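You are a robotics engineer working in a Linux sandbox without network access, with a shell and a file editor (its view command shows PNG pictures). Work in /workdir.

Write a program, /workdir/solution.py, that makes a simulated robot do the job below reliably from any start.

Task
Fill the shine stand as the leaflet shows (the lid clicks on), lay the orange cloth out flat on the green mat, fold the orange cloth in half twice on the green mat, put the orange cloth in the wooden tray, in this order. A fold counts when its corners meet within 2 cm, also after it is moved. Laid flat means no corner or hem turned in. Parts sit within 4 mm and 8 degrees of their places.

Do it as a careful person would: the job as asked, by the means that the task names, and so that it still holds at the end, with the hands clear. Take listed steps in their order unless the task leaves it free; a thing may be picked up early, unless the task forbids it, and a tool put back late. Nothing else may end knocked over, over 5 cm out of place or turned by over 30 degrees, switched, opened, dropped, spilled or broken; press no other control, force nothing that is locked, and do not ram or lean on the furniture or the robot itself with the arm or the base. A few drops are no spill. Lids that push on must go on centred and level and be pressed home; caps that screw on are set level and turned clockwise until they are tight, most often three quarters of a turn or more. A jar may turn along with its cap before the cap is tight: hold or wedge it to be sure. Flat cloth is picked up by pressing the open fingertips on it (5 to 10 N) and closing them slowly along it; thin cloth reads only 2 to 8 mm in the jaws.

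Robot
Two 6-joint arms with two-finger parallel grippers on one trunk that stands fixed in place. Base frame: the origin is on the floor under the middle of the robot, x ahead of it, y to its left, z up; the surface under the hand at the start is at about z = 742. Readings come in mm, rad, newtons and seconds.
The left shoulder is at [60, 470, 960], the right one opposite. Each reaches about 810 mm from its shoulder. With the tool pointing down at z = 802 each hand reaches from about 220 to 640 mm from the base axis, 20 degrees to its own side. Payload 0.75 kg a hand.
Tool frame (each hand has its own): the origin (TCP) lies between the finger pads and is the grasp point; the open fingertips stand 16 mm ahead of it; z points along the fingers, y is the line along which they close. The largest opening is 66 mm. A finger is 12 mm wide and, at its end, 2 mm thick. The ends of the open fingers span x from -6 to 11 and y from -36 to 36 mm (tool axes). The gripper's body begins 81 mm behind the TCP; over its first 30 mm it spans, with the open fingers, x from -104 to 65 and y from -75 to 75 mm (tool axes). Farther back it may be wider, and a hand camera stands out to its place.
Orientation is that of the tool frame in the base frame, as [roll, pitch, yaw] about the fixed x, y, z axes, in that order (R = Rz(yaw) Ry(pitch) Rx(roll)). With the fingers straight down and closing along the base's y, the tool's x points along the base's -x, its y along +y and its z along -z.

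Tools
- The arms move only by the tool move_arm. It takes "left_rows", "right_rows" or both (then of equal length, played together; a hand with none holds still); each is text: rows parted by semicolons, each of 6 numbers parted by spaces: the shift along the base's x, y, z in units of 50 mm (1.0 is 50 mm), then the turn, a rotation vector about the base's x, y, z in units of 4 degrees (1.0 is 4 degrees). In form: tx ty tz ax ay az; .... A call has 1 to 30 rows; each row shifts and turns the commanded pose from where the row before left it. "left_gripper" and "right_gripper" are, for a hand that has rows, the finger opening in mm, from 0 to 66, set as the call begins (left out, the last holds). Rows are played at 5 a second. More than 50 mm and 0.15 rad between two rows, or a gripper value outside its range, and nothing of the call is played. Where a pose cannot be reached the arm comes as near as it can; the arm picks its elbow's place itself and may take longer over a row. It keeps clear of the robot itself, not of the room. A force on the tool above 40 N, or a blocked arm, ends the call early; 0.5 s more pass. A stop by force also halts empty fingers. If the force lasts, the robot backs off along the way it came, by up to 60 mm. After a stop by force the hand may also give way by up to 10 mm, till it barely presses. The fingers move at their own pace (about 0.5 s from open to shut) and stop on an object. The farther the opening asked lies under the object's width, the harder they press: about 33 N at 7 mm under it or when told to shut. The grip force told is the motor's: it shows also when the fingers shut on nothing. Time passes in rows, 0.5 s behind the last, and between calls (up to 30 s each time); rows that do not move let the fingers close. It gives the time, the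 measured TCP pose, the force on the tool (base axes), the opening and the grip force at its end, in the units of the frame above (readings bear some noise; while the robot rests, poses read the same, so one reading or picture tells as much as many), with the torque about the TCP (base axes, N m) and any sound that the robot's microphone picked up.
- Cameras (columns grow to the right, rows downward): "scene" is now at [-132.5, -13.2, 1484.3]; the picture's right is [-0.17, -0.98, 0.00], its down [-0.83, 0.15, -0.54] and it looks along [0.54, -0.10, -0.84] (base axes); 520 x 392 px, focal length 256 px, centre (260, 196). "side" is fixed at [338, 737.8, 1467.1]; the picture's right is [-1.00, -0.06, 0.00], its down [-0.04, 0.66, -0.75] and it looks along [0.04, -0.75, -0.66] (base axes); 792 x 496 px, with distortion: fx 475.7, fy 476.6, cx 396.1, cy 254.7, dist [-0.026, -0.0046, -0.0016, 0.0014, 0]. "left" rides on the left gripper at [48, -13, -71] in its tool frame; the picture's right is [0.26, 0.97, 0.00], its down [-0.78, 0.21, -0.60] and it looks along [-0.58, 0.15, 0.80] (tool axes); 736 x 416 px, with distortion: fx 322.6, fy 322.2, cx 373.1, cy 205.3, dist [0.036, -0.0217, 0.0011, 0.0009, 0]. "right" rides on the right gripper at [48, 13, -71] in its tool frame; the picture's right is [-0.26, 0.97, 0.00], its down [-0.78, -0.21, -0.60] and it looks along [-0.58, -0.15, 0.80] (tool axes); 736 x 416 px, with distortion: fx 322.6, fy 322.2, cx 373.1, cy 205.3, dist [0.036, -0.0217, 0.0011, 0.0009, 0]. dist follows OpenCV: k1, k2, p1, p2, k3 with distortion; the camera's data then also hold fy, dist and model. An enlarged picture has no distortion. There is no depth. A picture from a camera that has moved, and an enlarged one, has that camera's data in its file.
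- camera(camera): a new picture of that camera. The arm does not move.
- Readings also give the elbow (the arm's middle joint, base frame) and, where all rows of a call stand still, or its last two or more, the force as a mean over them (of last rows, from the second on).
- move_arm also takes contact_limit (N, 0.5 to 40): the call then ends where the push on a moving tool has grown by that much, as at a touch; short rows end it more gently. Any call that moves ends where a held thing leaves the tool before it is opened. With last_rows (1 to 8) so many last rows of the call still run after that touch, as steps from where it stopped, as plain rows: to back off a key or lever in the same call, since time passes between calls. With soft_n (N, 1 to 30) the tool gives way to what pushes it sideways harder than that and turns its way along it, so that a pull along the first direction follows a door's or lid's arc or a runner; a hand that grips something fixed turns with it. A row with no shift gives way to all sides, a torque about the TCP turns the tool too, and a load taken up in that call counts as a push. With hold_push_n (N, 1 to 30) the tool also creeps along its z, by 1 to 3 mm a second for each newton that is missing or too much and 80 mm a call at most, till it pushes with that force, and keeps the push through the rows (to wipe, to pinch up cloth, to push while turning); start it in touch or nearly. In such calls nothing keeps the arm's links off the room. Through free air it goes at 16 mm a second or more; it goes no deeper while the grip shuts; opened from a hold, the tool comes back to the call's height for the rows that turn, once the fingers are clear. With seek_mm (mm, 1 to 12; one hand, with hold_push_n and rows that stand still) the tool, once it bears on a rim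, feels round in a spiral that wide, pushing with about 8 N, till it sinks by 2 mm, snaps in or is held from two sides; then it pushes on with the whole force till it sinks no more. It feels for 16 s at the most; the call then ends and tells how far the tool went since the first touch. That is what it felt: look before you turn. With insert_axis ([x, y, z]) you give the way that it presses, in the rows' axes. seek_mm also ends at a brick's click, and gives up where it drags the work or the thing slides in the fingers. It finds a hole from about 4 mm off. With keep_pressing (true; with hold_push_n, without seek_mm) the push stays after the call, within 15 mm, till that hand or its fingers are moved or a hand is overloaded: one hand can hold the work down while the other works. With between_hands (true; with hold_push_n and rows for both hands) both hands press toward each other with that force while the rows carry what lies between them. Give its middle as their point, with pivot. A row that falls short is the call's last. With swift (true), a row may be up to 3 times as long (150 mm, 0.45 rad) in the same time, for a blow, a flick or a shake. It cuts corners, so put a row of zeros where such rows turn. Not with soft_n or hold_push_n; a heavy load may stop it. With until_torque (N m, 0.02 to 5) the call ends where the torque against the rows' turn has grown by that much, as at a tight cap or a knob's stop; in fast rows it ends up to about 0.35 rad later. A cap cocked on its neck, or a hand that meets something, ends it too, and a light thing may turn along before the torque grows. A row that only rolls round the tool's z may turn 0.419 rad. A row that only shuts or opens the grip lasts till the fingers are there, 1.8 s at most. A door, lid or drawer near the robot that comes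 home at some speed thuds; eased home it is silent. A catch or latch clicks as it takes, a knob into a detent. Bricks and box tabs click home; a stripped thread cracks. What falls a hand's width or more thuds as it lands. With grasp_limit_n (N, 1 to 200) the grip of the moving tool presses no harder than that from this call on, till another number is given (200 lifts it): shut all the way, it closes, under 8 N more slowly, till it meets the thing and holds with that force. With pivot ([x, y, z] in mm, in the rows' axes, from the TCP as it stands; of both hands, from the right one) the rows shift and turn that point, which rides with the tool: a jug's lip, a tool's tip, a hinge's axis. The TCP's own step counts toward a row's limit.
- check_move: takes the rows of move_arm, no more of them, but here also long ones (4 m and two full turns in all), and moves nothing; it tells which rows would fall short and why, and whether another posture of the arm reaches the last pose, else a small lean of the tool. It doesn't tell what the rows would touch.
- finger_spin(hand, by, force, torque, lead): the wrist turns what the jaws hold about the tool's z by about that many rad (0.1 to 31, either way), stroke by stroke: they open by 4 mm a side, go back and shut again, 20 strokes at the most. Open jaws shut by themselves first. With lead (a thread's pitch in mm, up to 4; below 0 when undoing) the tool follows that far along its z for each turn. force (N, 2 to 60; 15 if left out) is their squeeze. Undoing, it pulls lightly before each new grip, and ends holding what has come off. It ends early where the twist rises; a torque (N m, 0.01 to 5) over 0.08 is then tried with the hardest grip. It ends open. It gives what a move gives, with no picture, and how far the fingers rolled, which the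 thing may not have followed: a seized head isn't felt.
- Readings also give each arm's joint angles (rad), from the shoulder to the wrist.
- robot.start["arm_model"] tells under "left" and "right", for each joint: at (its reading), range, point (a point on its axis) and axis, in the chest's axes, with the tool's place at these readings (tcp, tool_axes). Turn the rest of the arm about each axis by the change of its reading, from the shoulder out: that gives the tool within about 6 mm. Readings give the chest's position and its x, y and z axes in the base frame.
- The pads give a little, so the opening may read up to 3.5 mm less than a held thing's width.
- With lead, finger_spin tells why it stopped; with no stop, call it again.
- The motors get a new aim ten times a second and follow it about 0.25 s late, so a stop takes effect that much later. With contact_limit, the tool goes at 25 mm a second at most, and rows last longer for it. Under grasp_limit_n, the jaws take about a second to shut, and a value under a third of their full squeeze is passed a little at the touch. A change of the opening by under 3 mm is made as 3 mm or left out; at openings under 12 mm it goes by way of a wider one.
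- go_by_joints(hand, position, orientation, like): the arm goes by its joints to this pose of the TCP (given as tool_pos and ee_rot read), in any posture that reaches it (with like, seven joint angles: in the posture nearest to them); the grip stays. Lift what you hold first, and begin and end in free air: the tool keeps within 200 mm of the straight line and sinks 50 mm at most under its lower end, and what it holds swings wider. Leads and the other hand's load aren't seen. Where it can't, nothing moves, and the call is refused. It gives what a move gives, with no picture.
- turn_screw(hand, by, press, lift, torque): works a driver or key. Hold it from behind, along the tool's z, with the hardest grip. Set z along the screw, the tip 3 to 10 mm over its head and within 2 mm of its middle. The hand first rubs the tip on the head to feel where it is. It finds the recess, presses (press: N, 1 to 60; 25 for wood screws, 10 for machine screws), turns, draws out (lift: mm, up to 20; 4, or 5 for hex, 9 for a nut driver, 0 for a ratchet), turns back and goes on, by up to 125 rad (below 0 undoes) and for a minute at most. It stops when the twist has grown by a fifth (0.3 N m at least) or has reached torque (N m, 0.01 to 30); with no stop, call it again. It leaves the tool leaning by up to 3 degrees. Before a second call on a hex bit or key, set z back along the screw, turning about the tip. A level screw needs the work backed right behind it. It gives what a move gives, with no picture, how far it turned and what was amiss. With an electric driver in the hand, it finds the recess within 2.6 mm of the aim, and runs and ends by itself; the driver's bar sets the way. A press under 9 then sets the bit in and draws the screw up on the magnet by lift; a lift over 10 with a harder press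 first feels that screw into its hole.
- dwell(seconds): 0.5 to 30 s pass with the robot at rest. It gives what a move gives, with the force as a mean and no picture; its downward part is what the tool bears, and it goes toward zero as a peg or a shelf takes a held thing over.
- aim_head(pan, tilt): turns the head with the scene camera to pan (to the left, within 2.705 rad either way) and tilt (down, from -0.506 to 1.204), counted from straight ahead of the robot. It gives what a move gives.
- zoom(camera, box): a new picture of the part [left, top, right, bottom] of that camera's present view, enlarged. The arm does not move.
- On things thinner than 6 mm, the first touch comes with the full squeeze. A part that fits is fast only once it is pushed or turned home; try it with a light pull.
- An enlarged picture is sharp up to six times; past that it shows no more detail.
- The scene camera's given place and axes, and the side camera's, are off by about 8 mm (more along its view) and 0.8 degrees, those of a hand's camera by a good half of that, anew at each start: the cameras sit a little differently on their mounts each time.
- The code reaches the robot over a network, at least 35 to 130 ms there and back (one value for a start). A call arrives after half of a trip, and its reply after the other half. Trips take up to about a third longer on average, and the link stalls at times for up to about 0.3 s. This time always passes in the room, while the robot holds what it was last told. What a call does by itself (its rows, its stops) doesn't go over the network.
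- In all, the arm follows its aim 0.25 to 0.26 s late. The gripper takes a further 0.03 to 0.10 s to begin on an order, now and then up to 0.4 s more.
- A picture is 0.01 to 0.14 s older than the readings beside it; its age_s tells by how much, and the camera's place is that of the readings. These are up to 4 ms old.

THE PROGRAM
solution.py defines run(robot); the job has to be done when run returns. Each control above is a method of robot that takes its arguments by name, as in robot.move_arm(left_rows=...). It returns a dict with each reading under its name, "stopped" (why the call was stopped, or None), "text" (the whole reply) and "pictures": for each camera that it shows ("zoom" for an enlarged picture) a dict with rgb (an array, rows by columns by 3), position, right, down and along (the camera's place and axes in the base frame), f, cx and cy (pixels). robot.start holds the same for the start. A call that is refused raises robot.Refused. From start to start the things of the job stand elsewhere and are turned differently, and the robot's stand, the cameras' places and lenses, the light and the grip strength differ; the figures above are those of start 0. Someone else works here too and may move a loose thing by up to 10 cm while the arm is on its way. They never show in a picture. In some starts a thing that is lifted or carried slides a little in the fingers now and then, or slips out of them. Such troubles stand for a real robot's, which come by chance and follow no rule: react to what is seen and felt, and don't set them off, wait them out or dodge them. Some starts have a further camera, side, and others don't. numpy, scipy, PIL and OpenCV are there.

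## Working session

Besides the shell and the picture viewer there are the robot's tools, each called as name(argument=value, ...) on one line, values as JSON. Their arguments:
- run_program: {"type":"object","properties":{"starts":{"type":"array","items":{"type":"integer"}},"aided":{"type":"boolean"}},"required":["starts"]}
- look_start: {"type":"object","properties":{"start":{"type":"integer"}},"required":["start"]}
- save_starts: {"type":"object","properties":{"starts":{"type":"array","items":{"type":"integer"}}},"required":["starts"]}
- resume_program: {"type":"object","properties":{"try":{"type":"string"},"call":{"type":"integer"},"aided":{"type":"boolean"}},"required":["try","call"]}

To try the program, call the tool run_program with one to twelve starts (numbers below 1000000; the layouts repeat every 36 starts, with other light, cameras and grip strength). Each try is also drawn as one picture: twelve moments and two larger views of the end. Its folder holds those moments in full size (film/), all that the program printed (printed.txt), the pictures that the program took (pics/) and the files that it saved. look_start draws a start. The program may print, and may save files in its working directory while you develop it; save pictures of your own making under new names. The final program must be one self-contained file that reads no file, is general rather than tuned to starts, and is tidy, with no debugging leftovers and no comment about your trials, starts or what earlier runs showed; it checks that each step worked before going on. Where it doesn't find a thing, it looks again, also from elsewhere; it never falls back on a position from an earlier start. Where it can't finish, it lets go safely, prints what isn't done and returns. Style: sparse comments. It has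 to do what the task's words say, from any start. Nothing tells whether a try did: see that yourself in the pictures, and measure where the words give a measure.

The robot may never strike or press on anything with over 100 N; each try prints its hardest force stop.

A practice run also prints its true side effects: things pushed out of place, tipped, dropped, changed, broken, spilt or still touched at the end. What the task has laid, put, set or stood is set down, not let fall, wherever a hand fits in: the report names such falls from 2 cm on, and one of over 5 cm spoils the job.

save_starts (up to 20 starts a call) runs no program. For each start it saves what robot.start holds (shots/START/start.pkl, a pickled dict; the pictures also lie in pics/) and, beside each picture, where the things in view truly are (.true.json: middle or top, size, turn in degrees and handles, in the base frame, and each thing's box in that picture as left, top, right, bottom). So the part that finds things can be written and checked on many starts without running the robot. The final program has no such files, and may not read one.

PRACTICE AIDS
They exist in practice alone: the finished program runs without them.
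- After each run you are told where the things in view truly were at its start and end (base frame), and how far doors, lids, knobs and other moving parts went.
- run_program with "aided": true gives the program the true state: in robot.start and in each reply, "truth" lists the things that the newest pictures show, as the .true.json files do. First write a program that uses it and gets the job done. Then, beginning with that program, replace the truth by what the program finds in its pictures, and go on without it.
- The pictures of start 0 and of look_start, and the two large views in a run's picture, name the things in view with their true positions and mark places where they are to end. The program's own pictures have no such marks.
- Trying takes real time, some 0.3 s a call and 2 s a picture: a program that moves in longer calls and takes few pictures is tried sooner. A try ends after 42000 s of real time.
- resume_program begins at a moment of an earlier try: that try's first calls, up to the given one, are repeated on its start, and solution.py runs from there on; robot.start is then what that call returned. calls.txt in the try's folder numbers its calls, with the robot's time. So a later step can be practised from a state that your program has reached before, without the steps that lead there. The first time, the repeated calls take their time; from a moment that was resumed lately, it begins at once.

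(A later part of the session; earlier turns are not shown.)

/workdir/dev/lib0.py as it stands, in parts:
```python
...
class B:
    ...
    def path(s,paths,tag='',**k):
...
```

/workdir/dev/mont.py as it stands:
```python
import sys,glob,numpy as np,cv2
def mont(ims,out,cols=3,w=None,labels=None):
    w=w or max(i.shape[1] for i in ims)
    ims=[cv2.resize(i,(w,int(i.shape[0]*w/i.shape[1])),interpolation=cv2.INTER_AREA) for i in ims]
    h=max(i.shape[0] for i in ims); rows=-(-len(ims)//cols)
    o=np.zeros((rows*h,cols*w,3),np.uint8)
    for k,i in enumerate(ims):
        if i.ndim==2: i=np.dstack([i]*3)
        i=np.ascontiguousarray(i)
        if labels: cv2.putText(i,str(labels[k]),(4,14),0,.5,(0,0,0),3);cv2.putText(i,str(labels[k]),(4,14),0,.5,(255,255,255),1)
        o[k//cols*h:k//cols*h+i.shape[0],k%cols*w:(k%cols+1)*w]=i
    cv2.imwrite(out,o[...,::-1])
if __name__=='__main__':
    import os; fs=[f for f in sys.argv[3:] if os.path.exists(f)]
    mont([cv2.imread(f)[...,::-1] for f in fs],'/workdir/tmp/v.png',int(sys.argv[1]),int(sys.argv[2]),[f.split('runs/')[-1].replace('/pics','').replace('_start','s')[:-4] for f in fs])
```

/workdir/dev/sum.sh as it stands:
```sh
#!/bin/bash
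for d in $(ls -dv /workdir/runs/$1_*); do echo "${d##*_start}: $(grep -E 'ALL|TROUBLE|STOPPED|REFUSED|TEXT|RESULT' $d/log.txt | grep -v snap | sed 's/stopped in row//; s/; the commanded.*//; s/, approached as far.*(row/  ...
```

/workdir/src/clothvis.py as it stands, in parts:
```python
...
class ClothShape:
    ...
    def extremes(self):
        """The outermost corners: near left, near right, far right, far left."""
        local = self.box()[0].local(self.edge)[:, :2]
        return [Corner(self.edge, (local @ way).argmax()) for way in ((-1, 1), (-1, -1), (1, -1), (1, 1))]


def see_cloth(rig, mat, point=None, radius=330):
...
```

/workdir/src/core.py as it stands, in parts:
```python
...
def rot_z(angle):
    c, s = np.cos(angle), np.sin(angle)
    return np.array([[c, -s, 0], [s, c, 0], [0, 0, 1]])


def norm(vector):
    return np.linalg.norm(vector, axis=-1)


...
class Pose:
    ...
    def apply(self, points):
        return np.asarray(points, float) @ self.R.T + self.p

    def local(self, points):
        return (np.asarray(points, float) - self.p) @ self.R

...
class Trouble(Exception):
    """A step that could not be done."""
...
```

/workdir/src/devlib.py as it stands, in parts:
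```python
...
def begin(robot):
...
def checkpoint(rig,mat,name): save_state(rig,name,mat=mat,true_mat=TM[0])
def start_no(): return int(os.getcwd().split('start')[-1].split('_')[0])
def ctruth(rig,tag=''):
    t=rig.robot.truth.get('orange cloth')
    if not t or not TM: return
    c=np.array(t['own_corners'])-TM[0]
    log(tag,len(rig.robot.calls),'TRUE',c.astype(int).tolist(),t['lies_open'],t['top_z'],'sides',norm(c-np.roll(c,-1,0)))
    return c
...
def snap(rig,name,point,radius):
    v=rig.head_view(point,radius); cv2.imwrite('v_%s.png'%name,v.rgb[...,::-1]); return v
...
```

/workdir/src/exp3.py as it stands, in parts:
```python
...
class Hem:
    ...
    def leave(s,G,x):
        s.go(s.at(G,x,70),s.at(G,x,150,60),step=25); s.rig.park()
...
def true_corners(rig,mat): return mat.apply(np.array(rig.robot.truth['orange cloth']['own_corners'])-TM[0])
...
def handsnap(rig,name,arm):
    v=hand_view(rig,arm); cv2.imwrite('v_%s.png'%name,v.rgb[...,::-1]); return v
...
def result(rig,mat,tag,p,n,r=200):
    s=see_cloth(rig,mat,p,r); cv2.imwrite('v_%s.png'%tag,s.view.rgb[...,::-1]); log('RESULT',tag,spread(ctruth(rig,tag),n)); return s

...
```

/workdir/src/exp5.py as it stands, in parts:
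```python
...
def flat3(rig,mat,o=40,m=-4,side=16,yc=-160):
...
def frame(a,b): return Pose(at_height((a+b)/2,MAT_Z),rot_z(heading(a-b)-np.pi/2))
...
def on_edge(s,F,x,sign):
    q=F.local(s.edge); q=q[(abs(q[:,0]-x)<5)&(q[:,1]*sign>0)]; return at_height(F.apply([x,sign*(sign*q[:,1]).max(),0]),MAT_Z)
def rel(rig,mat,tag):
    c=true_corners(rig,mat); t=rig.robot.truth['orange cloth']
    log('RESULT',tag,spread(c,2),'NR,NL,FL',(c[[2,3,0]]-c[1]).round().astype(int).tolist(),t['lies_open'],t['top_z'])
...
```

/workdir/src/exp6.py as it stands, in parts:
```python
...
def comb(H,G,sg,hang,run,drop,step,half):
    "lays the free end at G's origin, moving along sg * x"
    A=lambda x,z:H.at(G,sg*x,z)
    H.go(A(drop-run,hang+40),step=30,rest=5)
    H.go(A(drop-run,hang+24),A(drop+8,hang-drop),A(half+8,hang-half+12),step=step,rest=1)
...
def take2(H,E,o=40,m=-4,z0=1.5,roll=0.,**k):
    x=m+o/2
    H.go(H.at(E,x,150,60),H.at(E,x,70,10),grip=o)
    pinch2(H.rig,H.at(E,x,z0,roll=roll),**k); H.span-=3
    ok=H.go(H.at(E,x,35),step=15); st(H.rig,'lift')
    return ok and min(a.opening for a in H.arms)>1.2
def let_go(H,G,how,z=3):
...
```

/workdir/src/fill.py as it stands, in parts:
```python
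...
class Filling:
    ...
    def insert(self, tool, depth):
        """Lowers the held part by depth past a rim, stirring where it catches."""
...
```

run_program(starts=[2,3,4,10,11,17], aided=true)

```text
start 2: the program ran to its end; ended at 74 s after 43 calls; force stops 0; side effects: none; picture: runs/033_start2/film.png
truly, at the start (base frame, mm): small wax tin middle [346.0, 220.0, 754.0], turned -91.0 degrees; white lotion bottle middle [277.0, 337.0, 775.0], turned 16.0 degrees; red shine brush middle [412.0, 205.0, 755.0], turned -93.0 degrees; dauber middle [405.0, 330.0, 797.0], turned -90.0 degrees; blue tin lid middle [487.0, 374.0, 745.0], turned 3.0 degrees; orange cloth middle [465.0, -57.0, 753.0], its own corners [[538.0, 55.0, 744.0], [622.0, -76.0, 743.0], [438.0, -206.0, 743.0], [276.0, 5.0, 743.0]], 52% lying open; green mat top [495.0, -100.0, 742.0], turned -90.0 degrees; wooden tray top [465.0, -450.0, 745.0], turned -90.0 degrees; steel shank middle [355.0, 450.0, 762.0], turned 0.0 degrees; cork filler middle [460.0, 450.0, 762.0], turned 0.0 degrees
truly, at the end (base frame, mm): small wax tin middle [346.0, 220.0, 754.0], turned -91.0 degrees; white lotion bottle middle [277.0, 337.0, 775.0], turned 16.0 degrees; red shine brush middle [412.0, 205.0, 755.0], turned -93.0 degrees; dauber middle [405.0, 330.0, 797.0], turned -90.0 degrees; blue tin lid middle [487.0, 374.0, 745.0], turned 3.0 degrees; orange cloth middle [426.0, -152.0, 744.0], its own corners [[338.0, 5.0, 743.0], [337.0, -288.0, 743.0], [347.0, -293.0, 746.0], [364.0, -2.0, 746.0]], 51% lying open; green mat top [495.0, -100.0, 742.0], turned -90.0 degrees; wooden tray top [465.0, -450.0, 745.0], turned -90.0 degrees; steel shank middle [355.0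, 450.0, 762.0], turned 0.0 degrees; pale heel lift middle [355.0, 541.0, 763.0], turned -90.0 degrees; dark heel lift middle [355.0, 636.0, 763.0], turned -90.0 degrees; cork filler middle [460.0, 450.0, 762.0], turned 0.0 degrees; dark heel lift middle [460.0, 541.0, 763.0], turned -90.0 degrees; wooden tray middle [465.0, -450.0, 753.0], turned -90.0 degrees; pale heel lift middle [460.0, 636.0, 763.0], turned -90.0 degrees; steel toe plate middle [566.0, 538.0, 761.0], turned -90.0 degrees

start 3: the program ran to its end; ended at 70 s after 39 calls; force stops 0; side effects: none; picture: runs/033_start3/film.png
truly, at the start (base frame, mm): small wax tin middle [305.0, 183.0, 754.0], turned 148.0 degrees; white lotion bottle middle [502.0, 366.0, 775.0], turned 154.0 degrees; red shine brush middle [406.0, 233.0, 755.0], turned -81.0 degrees; dauber middle [405.0, 330.0, 797.0], turned -90.0 degrees; blue tin lid middle [332.0, 305.0, 745.0], turned -2.0 degrees; orange cloth middle [461.0, -102.0, 753.0], its own corners [[550.0, -2.0, 744.0], [613.0, -147.0, 743.0], [410.0, -242.0, 743.0], [287.0, -8.0, 743.0]], 52% lying open; green mat top [495.0, -100.0, 742.0], turned -90.0 degrees; wooden tray top [465.0, -450.0, 745.0], turned -90.0 degrees; steel shank middle [355.0, 450.0, 762.0], turned 0.0 degrees; cork filler middle [460.0, 450.0, 762.0], turned 0.0 degrees; pale heel lift middle [355.0, 541.0, 763.0], turned -90.0 degrees; dark heel lift middle [460.0, 541.0, 763.0], turned -90.0 degrees
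truly, at the end (base frame, mm): small wax tin middle [305.0, 183.0, 754.0], turned 148.0 degrees; white lotion bottle middle [502.0, 366.0, 775.0], turned 154.0 degrees; red shine brush middle [406.0, 233.0, 755.0], turned -81.0 degrees; dauber middle [405.0, 330.0, 797.0], turned -90.0 degrees; blue tin lid middle [332.0, 305.0, 745.0], turned -2.0 degrees; orange cloth middle [415.0, -148.0, 744.0], its own corners [[327.0, 7.0, 743.0], [331.0, -286.0, 743.0], [328.0, -290.0, 743.0], [343.0, 4.0, 745.0]], 51% lying open; green mat top [495.0, -100.0, 742.0], turned -90.0 degrees; wooden tray top [465.0, -450.0, 745.0], turned -90.0 degrees; steel shank middle [355.0, 450.0, 762.0], turned 0.0 degrees; pale heel lift middle [355.0, 541.0, 763.0], turned -90.0 degrees; dark heel lift middle [355.0, 636.0, 763.0], turned -90.0 degrees; cork filler middle [460.0, 450.0, 762.0], turned 0.0 degrees; dark heel lift middle [460.0, 541.0, 763.0], turned -90.0 degrees; wooden tray middle [465.0, -450.0, 753.0], turned -90.0 degrees; pale heel lift middle [460.0, 636.0, 763.0], turned -90.0 degrees; steel toe plate middle [566.0, 538.0, 761.0], turned -90.0 degrees

start 4: the program ran to its end; ended at 87 s after 47 calls; force stops 0; side effects: none; picture: runs/033_start4/film.png
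truly, at the start (base frame, mm): small wax tin middle [480.0, 358.0, 754.0], turned 55.0 degrees; white lotion bottle middle [297.0, 305.0, 775.0], turned -129.0 degrees; red shine brush middle [370.0, 193.0, 755.0], turned 87.0 degrees; dauber middle [405.0, 330.0, 797.0], turned -90.0 degrees; blue tin lid middle [298.0, 380.0, 745.0], turned 7.0 degrees; orange cloth middle [519.0, -73.0, 753.0], its own corners [[587.0, 42.0, 745.0], [676.0, -89.0, 743.0], [500.0, -219.0, 743.0], [331.0, -14.0, 743.0]], 52% lying open; green mat top [495.0, -100.0, 742.0], turned -90.0 degrees; wooden tray top [465.0, -450.0, 745.0], turned -90.0 degrees; cork filler middle [460.0, 450.0, 762.0], turned 0.0 degrees; steel shank middle [355.0, 450.0, 762.0], turned 0.0 degrees; dark heel lift middle [460.0, 541.0, 763.0], turned -90.0 degrees; pale heel lift middle [355.0, 541.0, 763.0], turned -90.0 degrees; steel toe plate middle [566.0, 538.0, 761.0], turned -90.0 degrees
truly, at the end (base frame, mm): small wax tin middle [480.0, 358.0, 754.0], turned 55.0 degrees; white lotion bottle middle [297.0, 305.0, 775.0], turned -129.0 degrees; red shine brush middle [370.0, 193.0, 755.0], turned 87.0 degrees; dauber middle [405.0, 330.0, 797.0], turned -90.0 degrees; blue tin lid middle [298.0, 380.0, 745.0], turned 7.0 degrees; orange cloth middle [428.0, -153.0, 745.0], its own corners [[347.0, -2.0, 743.0], [356.0, -292.0, 743.0], [358.0, -295.0, 744.0], [364.0, -5.0, 745.0]], 51% lying open; green mat top [495.0, -100.0, 742.0], turned -90.0 degrees; wooden tray top [465.0, -450.0, 745.0], turned -90.0 degrees; steel shank middle [355.0, 450.0, 762.0], turned 0.0 degrees; pale heel lift middle [355.0, 541.0, 763.0], turned -90.0 degrees; dark heel lift middle [355.0, 636.0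, 763.0], turned -90.0 degrees; cork filler middle [460.0, 450.0, 762.0], turned 0.0 degrees; dark heel lift middle [460.0, 541.0, 763.0], turned -90.0 degrees; wooden tray middle [465.0, -450.0, 753.0], turned -90.0 degrees; pale heel lift middle [460.0, 636.0, 763.0], turned -90.0 degrees; steel toe plate middle [566.0, 538.0, 761.0], turned -90.0 degrees

start 10: the program ran to its end; ended at 89 s after 45 calls; force stops 0; side effects: none; picture: runs/033_start10/film.png
truly, at the start (base frame, mm): small wax tin middle [313.0, 166.0, 754.0], turned 143.0 degrees; white lotion bottle middle [367.0, 384.0, 775.0], turned 167.0 degrees; red shine brush middle [405.0, 229.0, 755.0], turned -80.0 degrees; dauber middle [405.0, 330.0, 797.0], turned -90.0 degrees; blue tin lid middle [320.0, 289.0, 745.0], turned -137.0 degrees; orange cloth middle [512.0, -76.0, 753.0], its own corners [[587.0, 34.0, 743.0], [668.0, -104.0, 743.0], [482.0, -224.0, 743.0], [328.0, -9.0, 745.0]], 52% lying open; green mat top [495.0, -100.0, 742.0], turned -90.0 degrees; wooden tray top [465.0, -450.0, 745.0], turned -90.0 degrees; steel shank middle [355.0, 450.0, 762.0], turned 0.0 degrees; cork filler middle [460.0, 450.0, 762.0], turned 0.0 degrees
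truly, at the end (base frame, mm): small wax tin middle [313.0, 166.0, 754.0], turned 143.0 degrees; white lotion bottle middle [367.0, 384.0, 775.0], turned 167.0 degrees; red shine brush middle [405.0, 229.0, 755.0], turned -80.0 degrees; dauber middle [405.0, 330.0, 797.0], turned -90.0 degrees; blue tin lid middle [320.0, 289.0, 745.0], turned -137.0 degrees; orange cloth middle [424.0, -158.0, 744.0], its own corners [[331.0, -3.0, 743.0], [338.0, -295.0, 743.0], [349.0, -302.0, 748.0], [358.0, -7.0, 745.0]], 51% lying open; green mat top [495.0, -100.0, 742.0], turned -90.0 degrees; wooden tray top [465.0, -450.0, 745.0], turned -90.0 degrees; steel shank middle [355.0, 450.0, 762.0], turned 0.0 degrees; pale heel lift middle [355.0, 541.0, 763.0], turned -90.0 degrees; dark heel lift middle [355.0, 636.0, 763.0], turned -90.0 degrees; cork filler middle [460.0, 450.0, 762.0], turned 0.0 degrees; dark heel lift middle [460.0, 541.0, 763.0], turned -90.0 degrees; wooden tray middle [465.0, -450.0, 753.0], turned -90.0 degrees; pale heel lift middle [460.0, 636.0, 763.0], turned -90.0 degrees; steel toe plate middle [566.0, 538.0, 761.0], turned -90.0 degrees

start 11: the program ran to its end; ended at 74 s after 44 calls; force stops 0; side effects: none; picture: runs/033_start11/film.png
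truly, at the start (base frame, mm): small wax tin middle [325.0, 147.0, 754.0], turned -152.0 degrees; white lotion bottle middle [306.0, 364.0, 775.0], turned -131.0 degrees; red shine brush middle [414.0, 207.0, 755.0], turned -83.0 degrees; dauber middle [405.0, 330.0, 797.0], turned -90.0 degrees; blue tin lid middle [334.0, 255.0, 745.0], turned 135.0 degrees; orange cloth middle [540.0, -94.0, 752.0], its own corners [[645.0, -12.0, 744.0], [682.0, -166.0, 743.0], [461.0, -225.0, 743.0], [384.0, 28.0, 743.0]], 53% lying open; green mat top [495.0, -100.0, 742.0], turned -90.0 degrees; wooden tray top [465.0, -450.0, 745.0], turned -90.0 degrees; steel shank middle [355.0, 450.0, 762.0], turned 0.0 degrees; cork filler middle [460.0, 450.0, 762.0], turned 0.0 degrees; pale heel lift middle [355.0, 541.0, 763.0], turned -90.0 degrees; dark heel lift middle [460.0, 541.0, 763.0], turned -90.0 degrees
truly, at the end (base frame, mm): small wax tin middle [325.0, 147.0, 754.0], turned -152.0 degrees; white lotion bottle middle [306.0, 364.0, 775.0], turned -131.0 degrees; red shine brush middle [414.0, 207.0, 755.0], turned -83.0 degrees; dauber middle [405.0, 330.0, 797.0], turned -90.0 degrees; blue tin lid middle [334.0, 255.0, 745.0], turned 135.0 degrees; orange cloth middle [423.0, -160.0, 745.0], its own corners [[335.0, -4.0, 743.0], [330.0, -295.0, 743.0], [341.0, -297.0, 747.0], [362.0, -6.0, 747.0]], 51% lying open; green mat top [495.0, -100.0, 742.0], turned -90.0 degrees; wooden tray top [465.0, -450.0, 745.0], turned -90.0 degrees; steel shank middle [355.0, 450.0, 762.0], turned 0.0 degrees; pale heel lift middle [355.0, 541.0, 763.0], turned -90.0 degrees; cork filler middle [460.0, 450.0, 762.0], turned 0.0 degrees; dark heel lift middle [355.0, 636.0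, 763.0], turned -90.0 degrees; dark heel lift middle [460.0, 541.0, 763.0], turned -90.0 degrees; wooden tray middle [465.0, -450.0, 753.0], turned -90.0 degrees; pale heel lift middle [460.0, 636.0, 763.0], turned -90.0 degrees; steel toe plate middle [566.0, 538.0, 761.0], turned -90.0 degrees

start 17: the program ran to its end; ended at 76 s after 41 calls; force stops 0; side effects: none; picture: runs/033_start17/film.png
truly, at the start (base frame, mm): small wax tin middle [301.0, 134.0, 756.0], turned 109.0 degrees; white lotion bottle middle [296.0, 389.0, 775.0], turned -10.0 degrees; red shine brush middle [397.0, 216.0, 755.0], turned 93.0 degrees; dauber middle [405.0, 330.0, 797.0], turned -90.0 degrees; blue tin lid middle [315.0, 254.0, 745.0], turned 102.0 degrees; orange cloth middle [494.0, -130.0, 753.0], its own corners [[604.0, -54.0, 744.0], [631.0, -209.0, 743.0], [413.0, -253.0, 743.0], [347.0, 1.0, 743.0]], 52% lying open; green mat top [495.0, -100.0, 742.0], turned -90.0 degrees; wooden tray top [465.0, -450.0, 745.0], turned -90.0 degrees; steel shank middle [355.0, 450.0, 762.0], turned 0.0 degrees; cork filler middle [460.0, 450.0, 762.0], turned 0.0 degrees; wooden tray middle [465.0, -450.0, 753.0], turned -90.0 degrees; pale heel lift middle [355.0, 541.0, 763.0], turned -90.0 degrees; dark heel lift middle [460.0, 541.0, 763.0], turned -90.0 degrees
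truly, at the end (base frame, mm): small wax tin middle [301.0, 134.0, 756.0], turned 109.0 degrees; white lotion bottle middle [296.0, 389.0, 775.0], turned -10.0 degrees; red shine brush middle [397.0, 216.0, 755.0], turned 93.0 degrees; dauber middle [405.0, 330.0, 797.0], turned -90.0 degrees; blue tin lid middle [315.0, 254.0, 745.0], turned 102.0 degrees; orange cloth middle [427.0, -160.0, 744.0], its own corners [[339.0, -6.0, 743.0], [344.0, -299.0, 743.0], [349.0, -306.0, 745.0], [355.0, -8.0, 745.0]], 51% lying open; green mat top [495.0, -100.0, 742.0], turned -90.0 degrees; wooden tray top [465.0, -450.0, 745.0], turned -90.0 degrees; steel shank middle [355.0, 450.0, 762.0], turned 0.0 degrees; pale heel lift middle [355.0, 541.0, 763.0], turned -90.0 degrees; cork filler middle [460.0, 450.0, 762.0], turned 0.0 degrees; dark heel lift middle [355.0, 636.0, 763.0], turned -90.0 degrees; dark heel lift middle [460.0, 541.0, 763.0], turned -90.0 degrees; wooden tray middle [465.0, -450.0, 753.0], turned -90.0 degrees; pale heel lift middle [460.0, 636.0, 763.0], turned -90.0 degrees; steel toe plate middle [566.0, 538.0, 761.0], turned -90.0 degrees
```

```bash
cd /workdir; dev/sum.sh 033 110; for n in 2 3 4 10 11 17; do grep -hE "^closed" runs/033_start$n/log.txt | tail -1| cut -c1-110; done; python3 dev/mont.py 6 260 $(for n in 2 3 4 10 11 17; do echo runs/033_start$n/v_{fold1,cl,cr}.png; done)
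```

```text
2: RESULT fold1 xy 27 3d 27 [[26, -7, 3], [10, -5, 3]]| 
3: RESULT fold1 xy 16 3d 16 [[16, -3, 2], [-3, -4, 0]]| 
4: RESULT fold1 xy 17 3d 17 [[17, -3, 2], [2, -3, 1]]| 
10: RESULT fold1 xy 27 3d 27 [[27, -4, 2], [11, -7, 5]]| 
11: RESULT fold1 xy 27 3d 27 [[27, -2, 4], [11, -2, 4]]| 
17: RESULT fold1 xy 16 3d 16 [[16, -2, 2], [5, -7, 2]]| 
closed 1.2s 26 l 1.4 0.3 -0.5 F2 -3 11 o2.4 r -0.1 1.1 0.8 F-1 -1 16 o2.5
closed 1.4s 25 l -1.2 -1.3 -1.2 F0 0 10 o2.4 r -0.7 0.9 0.2 F-1 -1 13 o2.4
closed 13.2s 31 l 2.7 2.6 -1.4 F0 0 12 o2.4 r -1.2 1.1 -0.3 F0 0 11 o3.9
closed 8.8s 28 l -1.1 -1.0 0.4 F0 0 12 o2.7 r -1.5 0.1 -0.5 F-1 -1 12 o5.7
closed 1.3s 27 l 1.6 0.2 -0.1 F0 2 10 o2.4 r -0.5 -0.1 0.7 F0 -1 9 o2.4
closed 7.2s 27 l -0.7 2.1 -0.7 F-1 2 11 o3.2 r 0.1 0.9 0.0 F0 -1 13 o3.2
```

View /workdir/tmp/v.png

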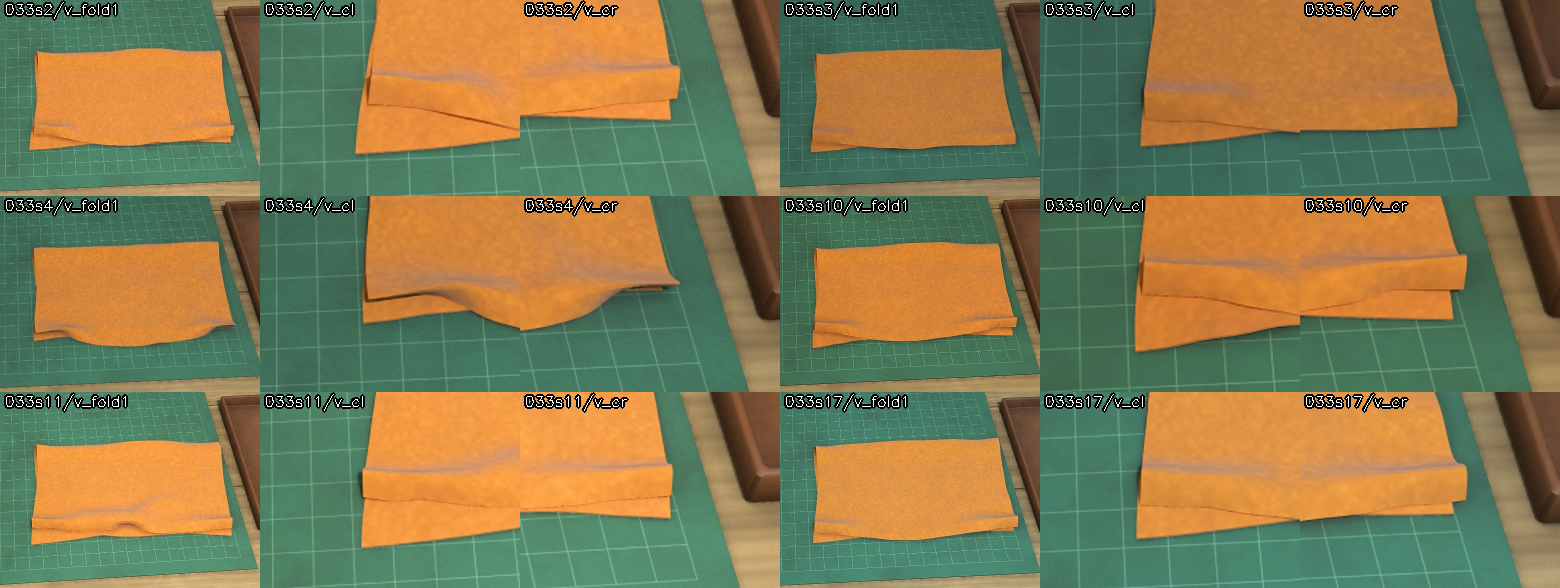

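```bash
cd /workdir
cat > src/exp7.py <<'EOF'
from exp6 import *
def come_back(H,G,half,ro):
    d=36; r=half-40
    H.go(H.at(G,d+.62*r,.8*r),H.at(G,d+.32*r,.56*r,roll=ro/2),H.at(G,d+.1*r,.3*r+4,roll=ro),step=18)
def e1(rig,mat,s,how=('air',35),over=7,dy=-9):
    L,R=rig.arms; nl,nr,fr,fl=[c.p for c in s.extremes()]; E=frame(nl,nr); H=Hem(rig,(L,R),norm(nl-nr)-32)
    if not take2(H,E): raise Trouble('pinch')
    G=Pose([388,-185,MAT_Z])
    H.go(H.at(E,110,170),H.at(E,130,300),H.at(E,120,352),step=30)
    comb(H,G,1,314,110,25,25,175); snap(rig,'lay',G.apply([0,0,0]),200)
    c=true_corners(rig,mat); G=frame(c[0],c[1])@Pose([-over,dy,0],rot_z(-rad(2)))
    come_back(H,G,175,rad(how[1])); let_go(H,G,how); H.leave(G,40)
    return result(rig,mat,'fold1',G.apply([85,0,0]),1)
def e2(rig,mat,s,near=20,far=16,m=-4,roll=-5,how=('air',35),over=7,o=40):
    L,R=rig.arms; nl,nr,fr,fl=[c.p for c in s.extremes()]; S=frame(fl,fr); c=true_corners(rig,mat)
    a,b=on_edge(s,S,-far,1),on_edge(s,S,S.local(c[[0,3]])[:,0].max()+near,1)
    E=frame(a,b); H=Hem(rig,(R,L),norm(a-b)); log('span',H.span,a,b); corner=E.local(c[[0,3]].mean(0))
    ok=take2(H,E,o,m,2.5,rad(roll)); log('RESULT grip %.1f %.1f'%(R.opening,L.opening)); handsnap(rig,'grip',L)
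    if not ok: raise Trouble('pinch')
    G=Pose([510,-120,MAT_Z],rot_z(np.pi)); M=Pose([470,-120,MAT_Z],rot_z(rad(-135)))
    H.go(H.at(E,80,140),H.at(E,100,250),H.at(E,100,300),H.at(M,0,305),H.at(G,0,305),step=25)
    comb(H,G,1,254,110,25,25,145); snap(rig,'lay2',G.apply([0,0,0]),170); ctruth(rig,'lay2')
    c=true_corners(rig,mat); q=G.local(c); log('RESULT lay2 NR-FR',(q[2]-q[1]).round(),'NL-FL',(q[3]-q[0]).round())
    G=G@Pose([q[[1,2],0].mean()-over,q[[1,2],1].mean()-corner[1],0])
    come_back(H,G,145,rad(how[1])); let_go(H,G,how,6); H.leave(G,40)
    s=see_cloth(rig,mat,G.apply([70,0,0]),140); cv2.imwrite('v_fold2.png',s.view.rgb[...,::-1]); rel(rig,mat,'fold2'); return s
EOF
cat > solution.py <<'EOF'
import sys; sys.path.insert(0,'/workdir/src')
from exp7 import *
def run(robot):
    rig,mat=begin(robot); n=start_no()
    k={2:{},3:dict(near=36),4:dict(m=4,roll=0),10:dict(m=4,roll=0,near=36),11:dict(how=('steps',35),over=16),8:dict(roll=-3,near=12)}[n]
    try:
        s=flat3(rig,mat); checkpoint(rig,mat,'flat')
        s=e1(rig,mat,s); checkpoint(rig,mat,'fold1')
        s=e2(rig,mat,s,**k); checkpoint(rig,mat,'fold2')
    except Trouble as e: log('TROUBLE',e)
EOF
sed -i 's/| grep -v snap |/| grep -vE "snap|TEXT close" |/' dev/sum.sh
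```

```text
(no output)
```

run_program(starts=[2,3,4,8,10,11], aided=true)

```text
start 2: the program ran to its end; ended at 120 s after 65 calls; force stops 0; side effects: none; picture: runs/034_start2/film.png
truly, at the start (base frame, mm): small wax tin middle [346.0, 220.0, 754.0], turned -91.0 degrees; white lotion bottle middle [277.0, 337.0, 775.0], turned 16.0 degrees; red shine brush middle [412.0, 205.0, 755.0], turned -93.0 degrees; dauber middle [405.0, 330.0, 797.0], turned -90.0 degrees; blue tin lid middle [487.0, 374.0, 745.0], turned 3.0 degrees; orange cloth middle [465.0, -57.0, 753.0], its own corners [[538.0, 55.0, 744.0], [622.0, -76.0, 743.0], [438.0, -206.0, 743.0], [276.0, 5.0, 743.0]], 52% lying open; green mat top [495.0, -100.0, 742.0], turned -90.0 degrees; wooden tray top [465.0, -450.0, 745.0], turned -90.0 degrees; steel shank middle [355.0, 450.0, 762.0], turned 0.0 degrees; cork filler middle [460.0, 450.0, 762.0], turned 0.0 degrees
truly, at the end (base frame, mm): small wax tin middle [346.0, 220.0, 754.0], turned -91.0 degrees; white lotion bottle middle [277.0, 337.0, 775.0], turned 16.0 degrees; red shine brush middle [412.0, 205.0, 755.0], turned -93.0 degrees; dauber middle [405.0, 330.0, 797.0], turned -90.0 degrees; blue tin lid middle [487.0, 374.0, 745.0], turned 3.0 degrees; orange cloth middle [279.0, -267.0, 752.0], its own corners [[330.0, -197.0, 756.0], [314.0, -258.0, 743.0], [321.0, -363.0, 741.0], [343.0, -217.0, 744.0]], 23% lying open; green mat top [495.0, -100.0, 742.0], turned -90.0 degrees; wooden tray top [465.0, -450.0, 745.0], turned -90.0 degrees; steel shank middle [355.0, 450.0, 762.0], turned 0.0 degrees; pale heel lift middle [355.0, 541.0, 763.0], turned -90.0 degrees; dark heel lift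 middle [355.0, 636.0, 763.0], turned -90.0 degrees; cork filler middle [460.0, 450.0, 762.0], turned 0.0 degrees; dark heel lift middle [460.0, 541.0, 763.0], turned -90.0 degrees; wooden tray middle [465.0, -450.0, 753.0], turned -90.0 degrees; pale heel lift middle [460.0, 636.0, 763.0], turned -90.0 degrees; steel toe plate middle [566.0, 538.0, 761.0], turned -90.0 degrees

start 3: the program ran to its end; ended at 126 s after 66 calls; force stops 0; side effects: none; picture: runs/034_start3/film.png
truly, at the start (base frame, mm): small wax tin middle [305.0, 183.0, 754.0], turned 148.0 degrees; white lotion bottle middle [502.0, 366.0, 775.0], turned 154.0 degrees; red shine brush middle [406.0, 233.0, 755.0], turned -81.0 degrees; dauber middle [405.0, 330.0, 797.0], turned -90.0 degrees; blue tin lid middle [332.0, 305.0, 745.0], turned -2.0 degrees; orange cloth middle [461.0, -102.0, 753.0], its own corners [[550.0, -2.0, 744.0], [613.0, -147.0, 743.0], [410.0, -242.0, 743.0], [287.0, -8.0, 743.0]], 52% lying open; green mat top [495.0, -100.0, 742.0], turned -90.0 degrees; wooden tray top [465.0, -450.0, 745.0], turned -90.0 degrees; steel shank middle [355.0, 450.0, 762.0], turned 0.0 degrees; cork filler middle [460.0, 450.0, 762.0], turned 0.0 degrees; pale heel lift middle [355.0, 541.0, 763.0], turned -90.0 degrees; dark heel lift middle [460.0, 541.0, 763.0], turned -90.0 degrees
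truly, at the end (base frame, mm): small wax tin middle [305.0, 183.0, 754.0], turned 148.0 degrees; white lotion bottle middle [502.0, 366.0, 775.0], turned 154.0 degrees; red shine brush middle [406.0, 233.0, 755.0], turned -81.0 degrees; dauber middle [405.0, 330.0, 797.0], turned -90.0 degrees; blue tin lid middle [332.0, 305.0, 745.0], turned -2.0 degrees; orange cloth middle [435.0, -121.0, 754.0], its own corners [[393.0, -221.0, 745.0], [559.0, -89.0, 749.0], [411.0, 31.0, 750.0], [467.0, -64.0, 763.0]], 31% lying open; green mat top [495.0, -100.0, 742.0], turned -90.0 degrees; wooden tray top [465.0, -450.0, 745.0], turned -90.0 degrees; steel shank middle [355.0, 450.0, 762.0], turned 0.0 degrees; pale heel lift middle [355.0, 541.0, 763.0], turned -90.0 degrees; dark heel lift middle [355.0, 636.0, 763.0], turned -90.0 degrees; cork filler middle [460.0, 450.0, 762.0], turned 0.0 degrees; dark heel lift middle [460.0, 541.0, 763.0], turned -90.0 degrees; wooden tray middle [465.0, -450.0, 753.0], turned -90.0 degrees; pale heel lift middle [460.0, 636.0, 763.0], turned -90.0 degrees; steel toe plate middle [566.0, 538.0, 761.0], turned -90.0 degrees

start 4: the program ran to its end; ended at 136 s after 68 calls; force stops 0; side effects: none; picture: runs/034_start4/film.png
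truly, at the start (base frame, mm): small wax tin middle [480.0, 358.0, 754.0], turned 55.0 degrees; white lotion bottle middle [297.0, 305.0, 775.0], turned -129.0 degrees; red shine brush middle [370.0, 193.0, 755.0], turned 87.0 degrees; dauber middle [405.0, 330.0, 797.0], turned -90.0 degrees; blue tin lid middle [298.0, 380.0, 745.0], turned 7.0 degrees; orange cloth middle [519.0, -73.0, 753.0], its own corners [[587.0, 42.0, 745.0], [676.0, -89.0, 743.0], [500.0, -219.0, 743.0], [331.0, -14.0, 743.0]], 52% lying open; green mat top [495.0, -100.0, 742.0], turned -90.0 degrees; wooden tray top [465.0, -450.0, 745.0], turned -90.0 degrees; cork filler middle [460.0, 450.0, 762.0], turned 0.0 degrees; steel shank middle [355.0, 450.0, 762.0], turned 0.0 degrees; dark heel lift middle [460.0, 541.0, 763.0], turned -90.0 degrees; pale heel lift middle [355.0, 541.0, 763.0], turned -90.0 degrees; steel toe plate middle [566.0, 538.0, 761.0], turned -90.0 degrees
truly, at the end (base frame, mm): small wax tin middle [480.0, 358.0, 754.0], turned 55.0 degrees; white lotion bottle middle [297.0, 305.0, 775.0], turned -129.0 degrees; red shine brush middle [370.0, 193.0, 755.0], turned 87.0 degrees; dauber middle [405.0, 330.0, 797.0], turned -90.0 degrees; blue tin lid middle [298.0, 380.0, 745.0], turned 7.0 degrees; orange cloth middle [405.0, -188.0, 756.0], its own corners [[484.0, -234.0, 745.0], [490.0, -183.0, 745.0], [387.0, -164.0, 744.0], [417.0, -165.0, 780.0]], 29% lying open; green mat top [495.0, -100.0, 742.0], turned -90.0 degrees; wooden tray top [465.0, -450.0, 745.0], turned -90.0 degrees; steel shank middle [355.0, 450.0, 762.0], turned 0.0 degrees; pale heel lift middle [355.0, 541.0, 763.0], turned -90.0 degrees; dark heel lift middle [355.0, 636.0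, 763.0], turned -90.0 degrees; cork filler middle [460.0, 450.0, 762.0], turned 0.0 degrees; dark heel lift middle [460.0, 541.0, 763.0], turned -90.0 degrees; wooden tray middle [465.0, -450.0, 753.0], turned -90.0 degrees; pale heel lift middle [460.0, 636.0, 763.0], turned -90.0 degrees; steel toe plate middle [566.0, 538.0, 761.0], turned -90.0 degrees

start 8: the program ran to its end; ended at 126 s after 65 calls; force stops 0; side effects: none; picture: runs/034_start8/film.png
truly, at the start (base frame, mm): small wax tin middle [295.0, 96.0, 754.0], turned 152.0 degrees; white lotion bottle middle [288.0, 283.0, 775.0], turned -95.0 degrees; red shine brush middle [386.0, 135.0, 755.0], turned 112.0 degrees; dauber middle [405.0, 230.0, 797.0], turned -90.0 degrees; blue tin lid middle [295.0, 210.0, 745.0], turned -87.0 degrees; orange cloth middle [543.0, -167.0, 753.0], its own corners [[643.0, -81.0, 744.0], [688.0, -232.0, 743.0], [471.0, -297.0, 743.0], [381.0, -54.0, 743.0]], 52% lying open; green mat top [495.0, -200.0, 742.0], turned -90.0 degrees; wooden tray top [465.0, -550.0, 745.0], turned -90.0 degrees; steel shank middle [355.0, 350.0, 762.0], turned 0.0 degrees; cork filler middle [460.0, 350.0, 762.0], turned 0.0 degrees; pale heel lift middle [355.0, 441.0, 763.0], turned -90.0 degrees
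truly, at the end (base frame, mm): small wax tin middle [295.0, 96.0, 754.0], turned 152.0 degrees; white lotion bottle middle [288.0, 283.0, 775.0], turned -95.0 degrees; red shine brush middle [386.0, 135.0, 755.0], turned 112.0 degrees; dauber middle [405.0, 230.0, 797.0], turned -90.0 degrees; blue tin lid middle [295.0, 210.0, 745.0], turned -87.0 degrees; orange cloth middle [388.0, -130.0, 758.0], its own corners [[407.0, -66.0, 760.0], [486.0, -97.0, 743.0], [393.0, -14.0, 751.0], [403.0, -55.0, 759.0]], 24% lying open; green mat top [495.0, -200.0, 742.0], turned -90.0 degrees; wooden tray top [465.0, -550.0, 745.0], turned -90.0 degrees; pale heel lift middle [355.0, 441.0, 763.0], turned -90.0 degrees; dark heel lift middle [355.0, 536.0, 763.0], turned -90.0 degrees; steel shank middle [355.0, 350.0, 762.0], turned 0.0 degrees; dark heel lift middle [460.0, 441.0, 763.0], turned -90.0 degrees; pale heel lift middle [460.0, 536.0, 763.0], turned -90.0 degrees; cork filler middle [460.0, 350.0, 762.0], turned 0.0 degrees; wooden tray middle [465.0, -550.0, 753.0], turned -90.0 degrees; steel toe plate middle [566.0, 438.0, 761.0], turned -90.0 degrees

start 10: the program ran to its end; ended at 136 s after 65 calls; force stops 0; side effects: none; picture: runs/034_start10/film.png
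truly, at the start (base frame, mm): small wax tin middle [313.0, 166.0, 754.0], turned 143.0 degrees; white lotion bottle middle [367.0, 384.0, 775.0], turned 167.0 degrees; red shine brush middle [405.0, 229.0, 755.0], turned -80.0 degrees; dauber middle [405.0, 330.0, 797.0], turned -90.0 degrees; blue tin lid middle [320.0, 289.0, 745.0], turned -137.0 degrees; orange cloth middle [512.0, -76.0, 753.0], its own corners [[587.0, 34.0, 743.0], [668.0, -104.0, 743.0], [482.0, -224.0, 743.0], [328.0, -9.0, 745.0]], 52% lying open; green mat top [495.0, -100.0, 742.0], turned -90.0 degrees; wooden tray top [465.0, -450.0, 745.0], turned -90.0 degrees; steel shank middle [355.0, 450.0, 762.0], turned 0.0 degrees; cork filler middle [460.0, 450.0, 762.0], turned 0.0 degrees
truly, at the end (base frame, mm): small wax tin middle [313.0, 166.0, 754.0], turned 143.0 degrees; white lotion bottle middle [367.0, 384.0, 775.0], turned 167.0 degrees; red shine brush middle [405.0, 229.0, 755.0], turned -80.0 degrees; dauber middle [405.0, 330.0, 797.0], turned -90.0 degrees; blue tin lid middle [320.0, 289.0, 745.0], turned -137.0 degrees; orange cloth middle [455.0, -178.0, 757.0], its own corners [[372.0, -203.0, 743.0], [555.0, -90.0, 748.0], [451.0, -109.0, 743.0], [472.0, -127.0, 783.0]], 26% lying open; green mat top [495.0, -100.0, 742.0], turned -90.0 degrees; wooden tray top [465.0, -450.0, 745.0], turned -90.0 degrees; steel shank middle [355.0, 450.0, 762.0], turned 0.0 degrees; pale heel lift middle [355.0, 541.0, 763.0], turned -90.0 degrees; dark heel lift middle [355.0, 636.0, 763.0], turned -90.0 degrees; cork filler middle [460.0, 450.0, 762.0], turned 0.0 degrees; dark heel lift middle [460.0, 541.0, 763.0], turned -90.0 degrees; wooden tray middle [465.0, -450.0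, 753.0], turned -90.0 degrees; pale heel lift middle [460.0, 636.0, 763.0], turned -90.0 degrees; steel toe plate middle [566.0, 538.0, 761.0], turned -90.0 degrees

start 11: the program ran to its end; ended at 135 s after 78 calls; force stops 0; side effects: sh cloth on the floor; picture: runs/034_start11/film.png
truly, at the start (base frame, mm): small wax tin middle [325.0, 147.0, 754.0], turned -152.0 degrees; white lotion bottle middle [306.0, 364.0, 775.0], turned -131.0 degrees; red shine brush middle [414.0, 207.0, 755.0], turned -83.0 degrees; dauber middle [405.0, 330.0, 797.0], turned -90.0 degrees; blue tin lid middle [334.0, 255.0, 745.0], turned 135.0 degrees; orange cloth middle [540.0, -94.0, 752.0], its own corners [[645.0, -12.0, 744.0], [682.0, -166.0, 743.0], [461.0, -225.0, 743.0], [384.0, 28.0, 743.0]], 53% lying open; green mat top [495.0, -100.0, 742.0], turned -90.0 degrees; wooden tray top [465.0, -450.0, 745.0], turned -90.0 degrees; steel shank middle [355.0, 450.0, 762.0], turned 0.0 degrees; cork filler middle [460.0, 450.0, 762.0], turned 0.0 degrees; pale heel lift middle [355.0, 541.0, 763.0], turned -90.0 degrees; dark heel lift middle [460.0, 541.0, 763.0], turned -90.0 degrees
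truly, at the end (base frame, mm): small wax tin middle [325.0, 147.0, 754.0], turned -152.0 degrees; white lotion bottle middle [306.0, 364.0, 775.0], turned -131.0 degrees; red shine brush middle [414.0, 207.0, 755.0], turned -83.0 degrees; dauber middle [405.0, 330.0, 797.0], turned -90.0 degrees; blue tin lid middle [334.0, 255.0, 745.0], turned 135.0 degrees; orange cloth middle [238.0, -212.0, 13.0], its own corners [[85.0, -239.0, 29.0], [310.0, -287.0, 19.0], [332.0, -204.0, 29.0], [99.0, -263.0, 19.0]], 26% lying open; green mat top [495.0, -100.0, 742.0], turned -90.0 degrees; wooden tray top [465.0, -450.0, 745.0], turned -90.0 degrees; steel shank middle [355.0, 450.0, 762.0], turned 0.0 degrees; pale heel lift middle [355.0, 541.0, 763.0], turned -90.0 degrees; cork filler middle [460.0, 450.0, 762.0], turned 0.0 degrees; dark heel lift middle [355.0, 636.0, 763.0], turned -90.0 degrees; dark heel lift middle [460.0, 541.0, 763.0], turned -90.0 degrees; wooden tray middle [465.0, -450.0, 753.0], turned -90.0 degrees; pale heel lift middle [460.0, 636.0, 763.0], turned -90.0 degrees; steel toe plate middle [566.0, 538.0, 761.0], turned -90.0 degrees
```

```bash
cd /workdir; dev/sum.sh 034 110; grep -h "TEXT close" runs/034*/log.txt | sort -k5n | head -3; python3 dev/mont.py 6 265 $(for k in grip lay2 fold2; do for n in 2 3 4 8 10 11; do echo runs/034_start$n/v_$k.png; done; done)
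```

```text
2: RESULT fold1 xy 15 3d 15 [[7, -4, 2], [-14, -6, 0]]|RESULT grip 4.3 5.0|RESULT lay2 NR-FR [ 8. 77. 28.] NL-FL [-4. -2.  7.]|TEXT 53 right hand out of reach (row 15: joint 6 at its end (1 is at the shoulder); short by 4.0 mm and 0.035 |TEXT 56 right hand out of reach (row 1: joint 6 at its end (1 is at the shoulder); short by 6.0 mm and 0.017 r|TEXT 59 right hand out of reach (row 1: joint 6 at its end (1 is at the shoulder); short by 26.0 mm and 0.087 |RESULT fold2 xy 166 3d 167 NR,NL,FL [[6, -105, -2], [29, 41, 1], [17, 61, 13]] 0.23 781.0| 
3: RESULT fold1 xy 12 3d 12 [[4, -3, 2], [-9, -8, 0]]|RESULT grip 9.6 2.4|RESULT lay2 NR-FR [ 160. -109.   -5.] NL-FL [  -4. -153.  136.]|TEXT 54 right hand out of reach (row 10: joint 6 at its end (1 is at the shoulder); short by 8.0 mm and 0.087 |TEXT 57 right hand out of reach (row 3: joint 6 at its end (1 is at the shoulder); short by 7.0 mm and 0.035 r|TEXT 60 right hand out of reach (row 1: joint 6 at its end (1 is at the shoulder); short by 5.0 mm and 0.017 r|RESULT fold2 xy 253 3d 253 NR,NL,FL [[-146, 122, 1], [-92, 26, 14], [-168, -130, -4]] 0.31 791.0| 
4: RESULT fold1 xy 12 3d 12 [[7, -4, 2], [-10, -7, 0]]|RESULT grip 1.4 3.1|RESULT lay2 NR-FR [ 98. -86.  -1.] NL-FL [ 110. -177.  130.]|TEXT 56 right hand out of reach (row 12: joint 6 at its end (1 is at the shoulder); short by 5.0 mm and 0.035 |TEXT 59 right hand out of reach (row 1: joint 6 at its end (1 is at the shoulder); short by 7.0 mm and 0.017 r|TEXT 62 right hand out of reach (row 1: joint 6 at its end (1 is at the shoulder); short by 20.0 mm and 0.052 |RESULT fold2 xy 120 3d 120 NR,NL,FL [[-103, 20, -1], [-73, 19, 35], [-6, -51, 0]] 0.29 795.0| 
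8: RESULT fold1 xy 13 3d 13 [[-1, -4, 2], [-13, -2, 0]]|RESULT grip 2.6 4.2|RESULT lay2 NR-FR [ 81. -46.   9.] NL-FL [ -5. -12.   6.]|TEXT 53 right hand out of reach (row 8: joint 6 at its end (1 is at the shoulder); short by 4.0 mm and 0.035 r|TEXT 56 right hand out of reach (row 2: joint 6 at its end (1 is at the shoulder); short by 8.0 mm and 0.035 r|TEXT 59 right hand out of reach (row 1: joint 6 at its end (1 is at the shoulder); short by 18.0 mm and 0.052 |RESULT fold2 xy 125 3d 125 NR,NL,FL [[-94, 82, 8], [-84, 41, 16], [-79, 30, 17]] 0.24 798.0| 
10: RESULT fold1 xy 14 3d 14 [[-6, -9, 0], [-11, -9, 0]]|RESULT grip 1.9 2.7|RESULT lay2 NR-FR [135.  -5.  -5.] NL-FL [   1. -171.  144.]|TEXT 53 right hand out of reach (row 13: joint 6 at its end (1 is at the shoulder); short by 7.0 mm and 0.07 r|TEXT 56 right hand out of reach (row 2: joint 6 at its end (1 is at the shoulder); short by 5.0 mm and 0.017 r|TEXT 59 left hand out of reach (row 1: joint 2 at its end (1 is at the shoulder); short by 5.0 mm and 0.0 rad)|TEXT 59 right hand out of reach (row 1: joint 6 at its end (1 is at the shoulder); short by 21.0 mm and 0.052 |RESULT fold2 xy 215 3d 215 NR,NL,FL [[-104, -18, -5], [-83, -36, 35], [-184, -112, -5]] 0.26 797.0| 
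11: RESULT fold1 xy 11 3d 11 [[8, -7, 3], [-10, -4, 0]]|RESULT grip 3.5 4.9|RESULT lay2 NR-FR [ 2. 43. 15.] NL-FL [-4. -8. 11.]|TEXT 54 right hand out of reach (row 15: joint 6 at its end (1 is at the shoulder); short by 9.0 mm and 0.07 r|TEXT 57 right hand out of reach (row 1: joint 6 at its end (1 is at the shoulder); short by 8.0 mm and 0.017 r|TEXT 60 left hand out of reach (row 1: joint 6 at its end (1 is at the shoulder); short by 12.0 mm and 0.035 r|TEXT 60 right hand out of reach (row 1: joint 6 at its end (1 is at the shoulder); short by 33.0 mm and 0.087 |TEXT 63 left hand out of reach (row 1: joint 6 at its end (1 is at the shoulder); short by 9.0 mm and 0.017 ra| 
TEXT close 56 gap 12 body 129
TEXT close 59 gap 14 body 135
TEXT close 53 gap 26 body -29
```

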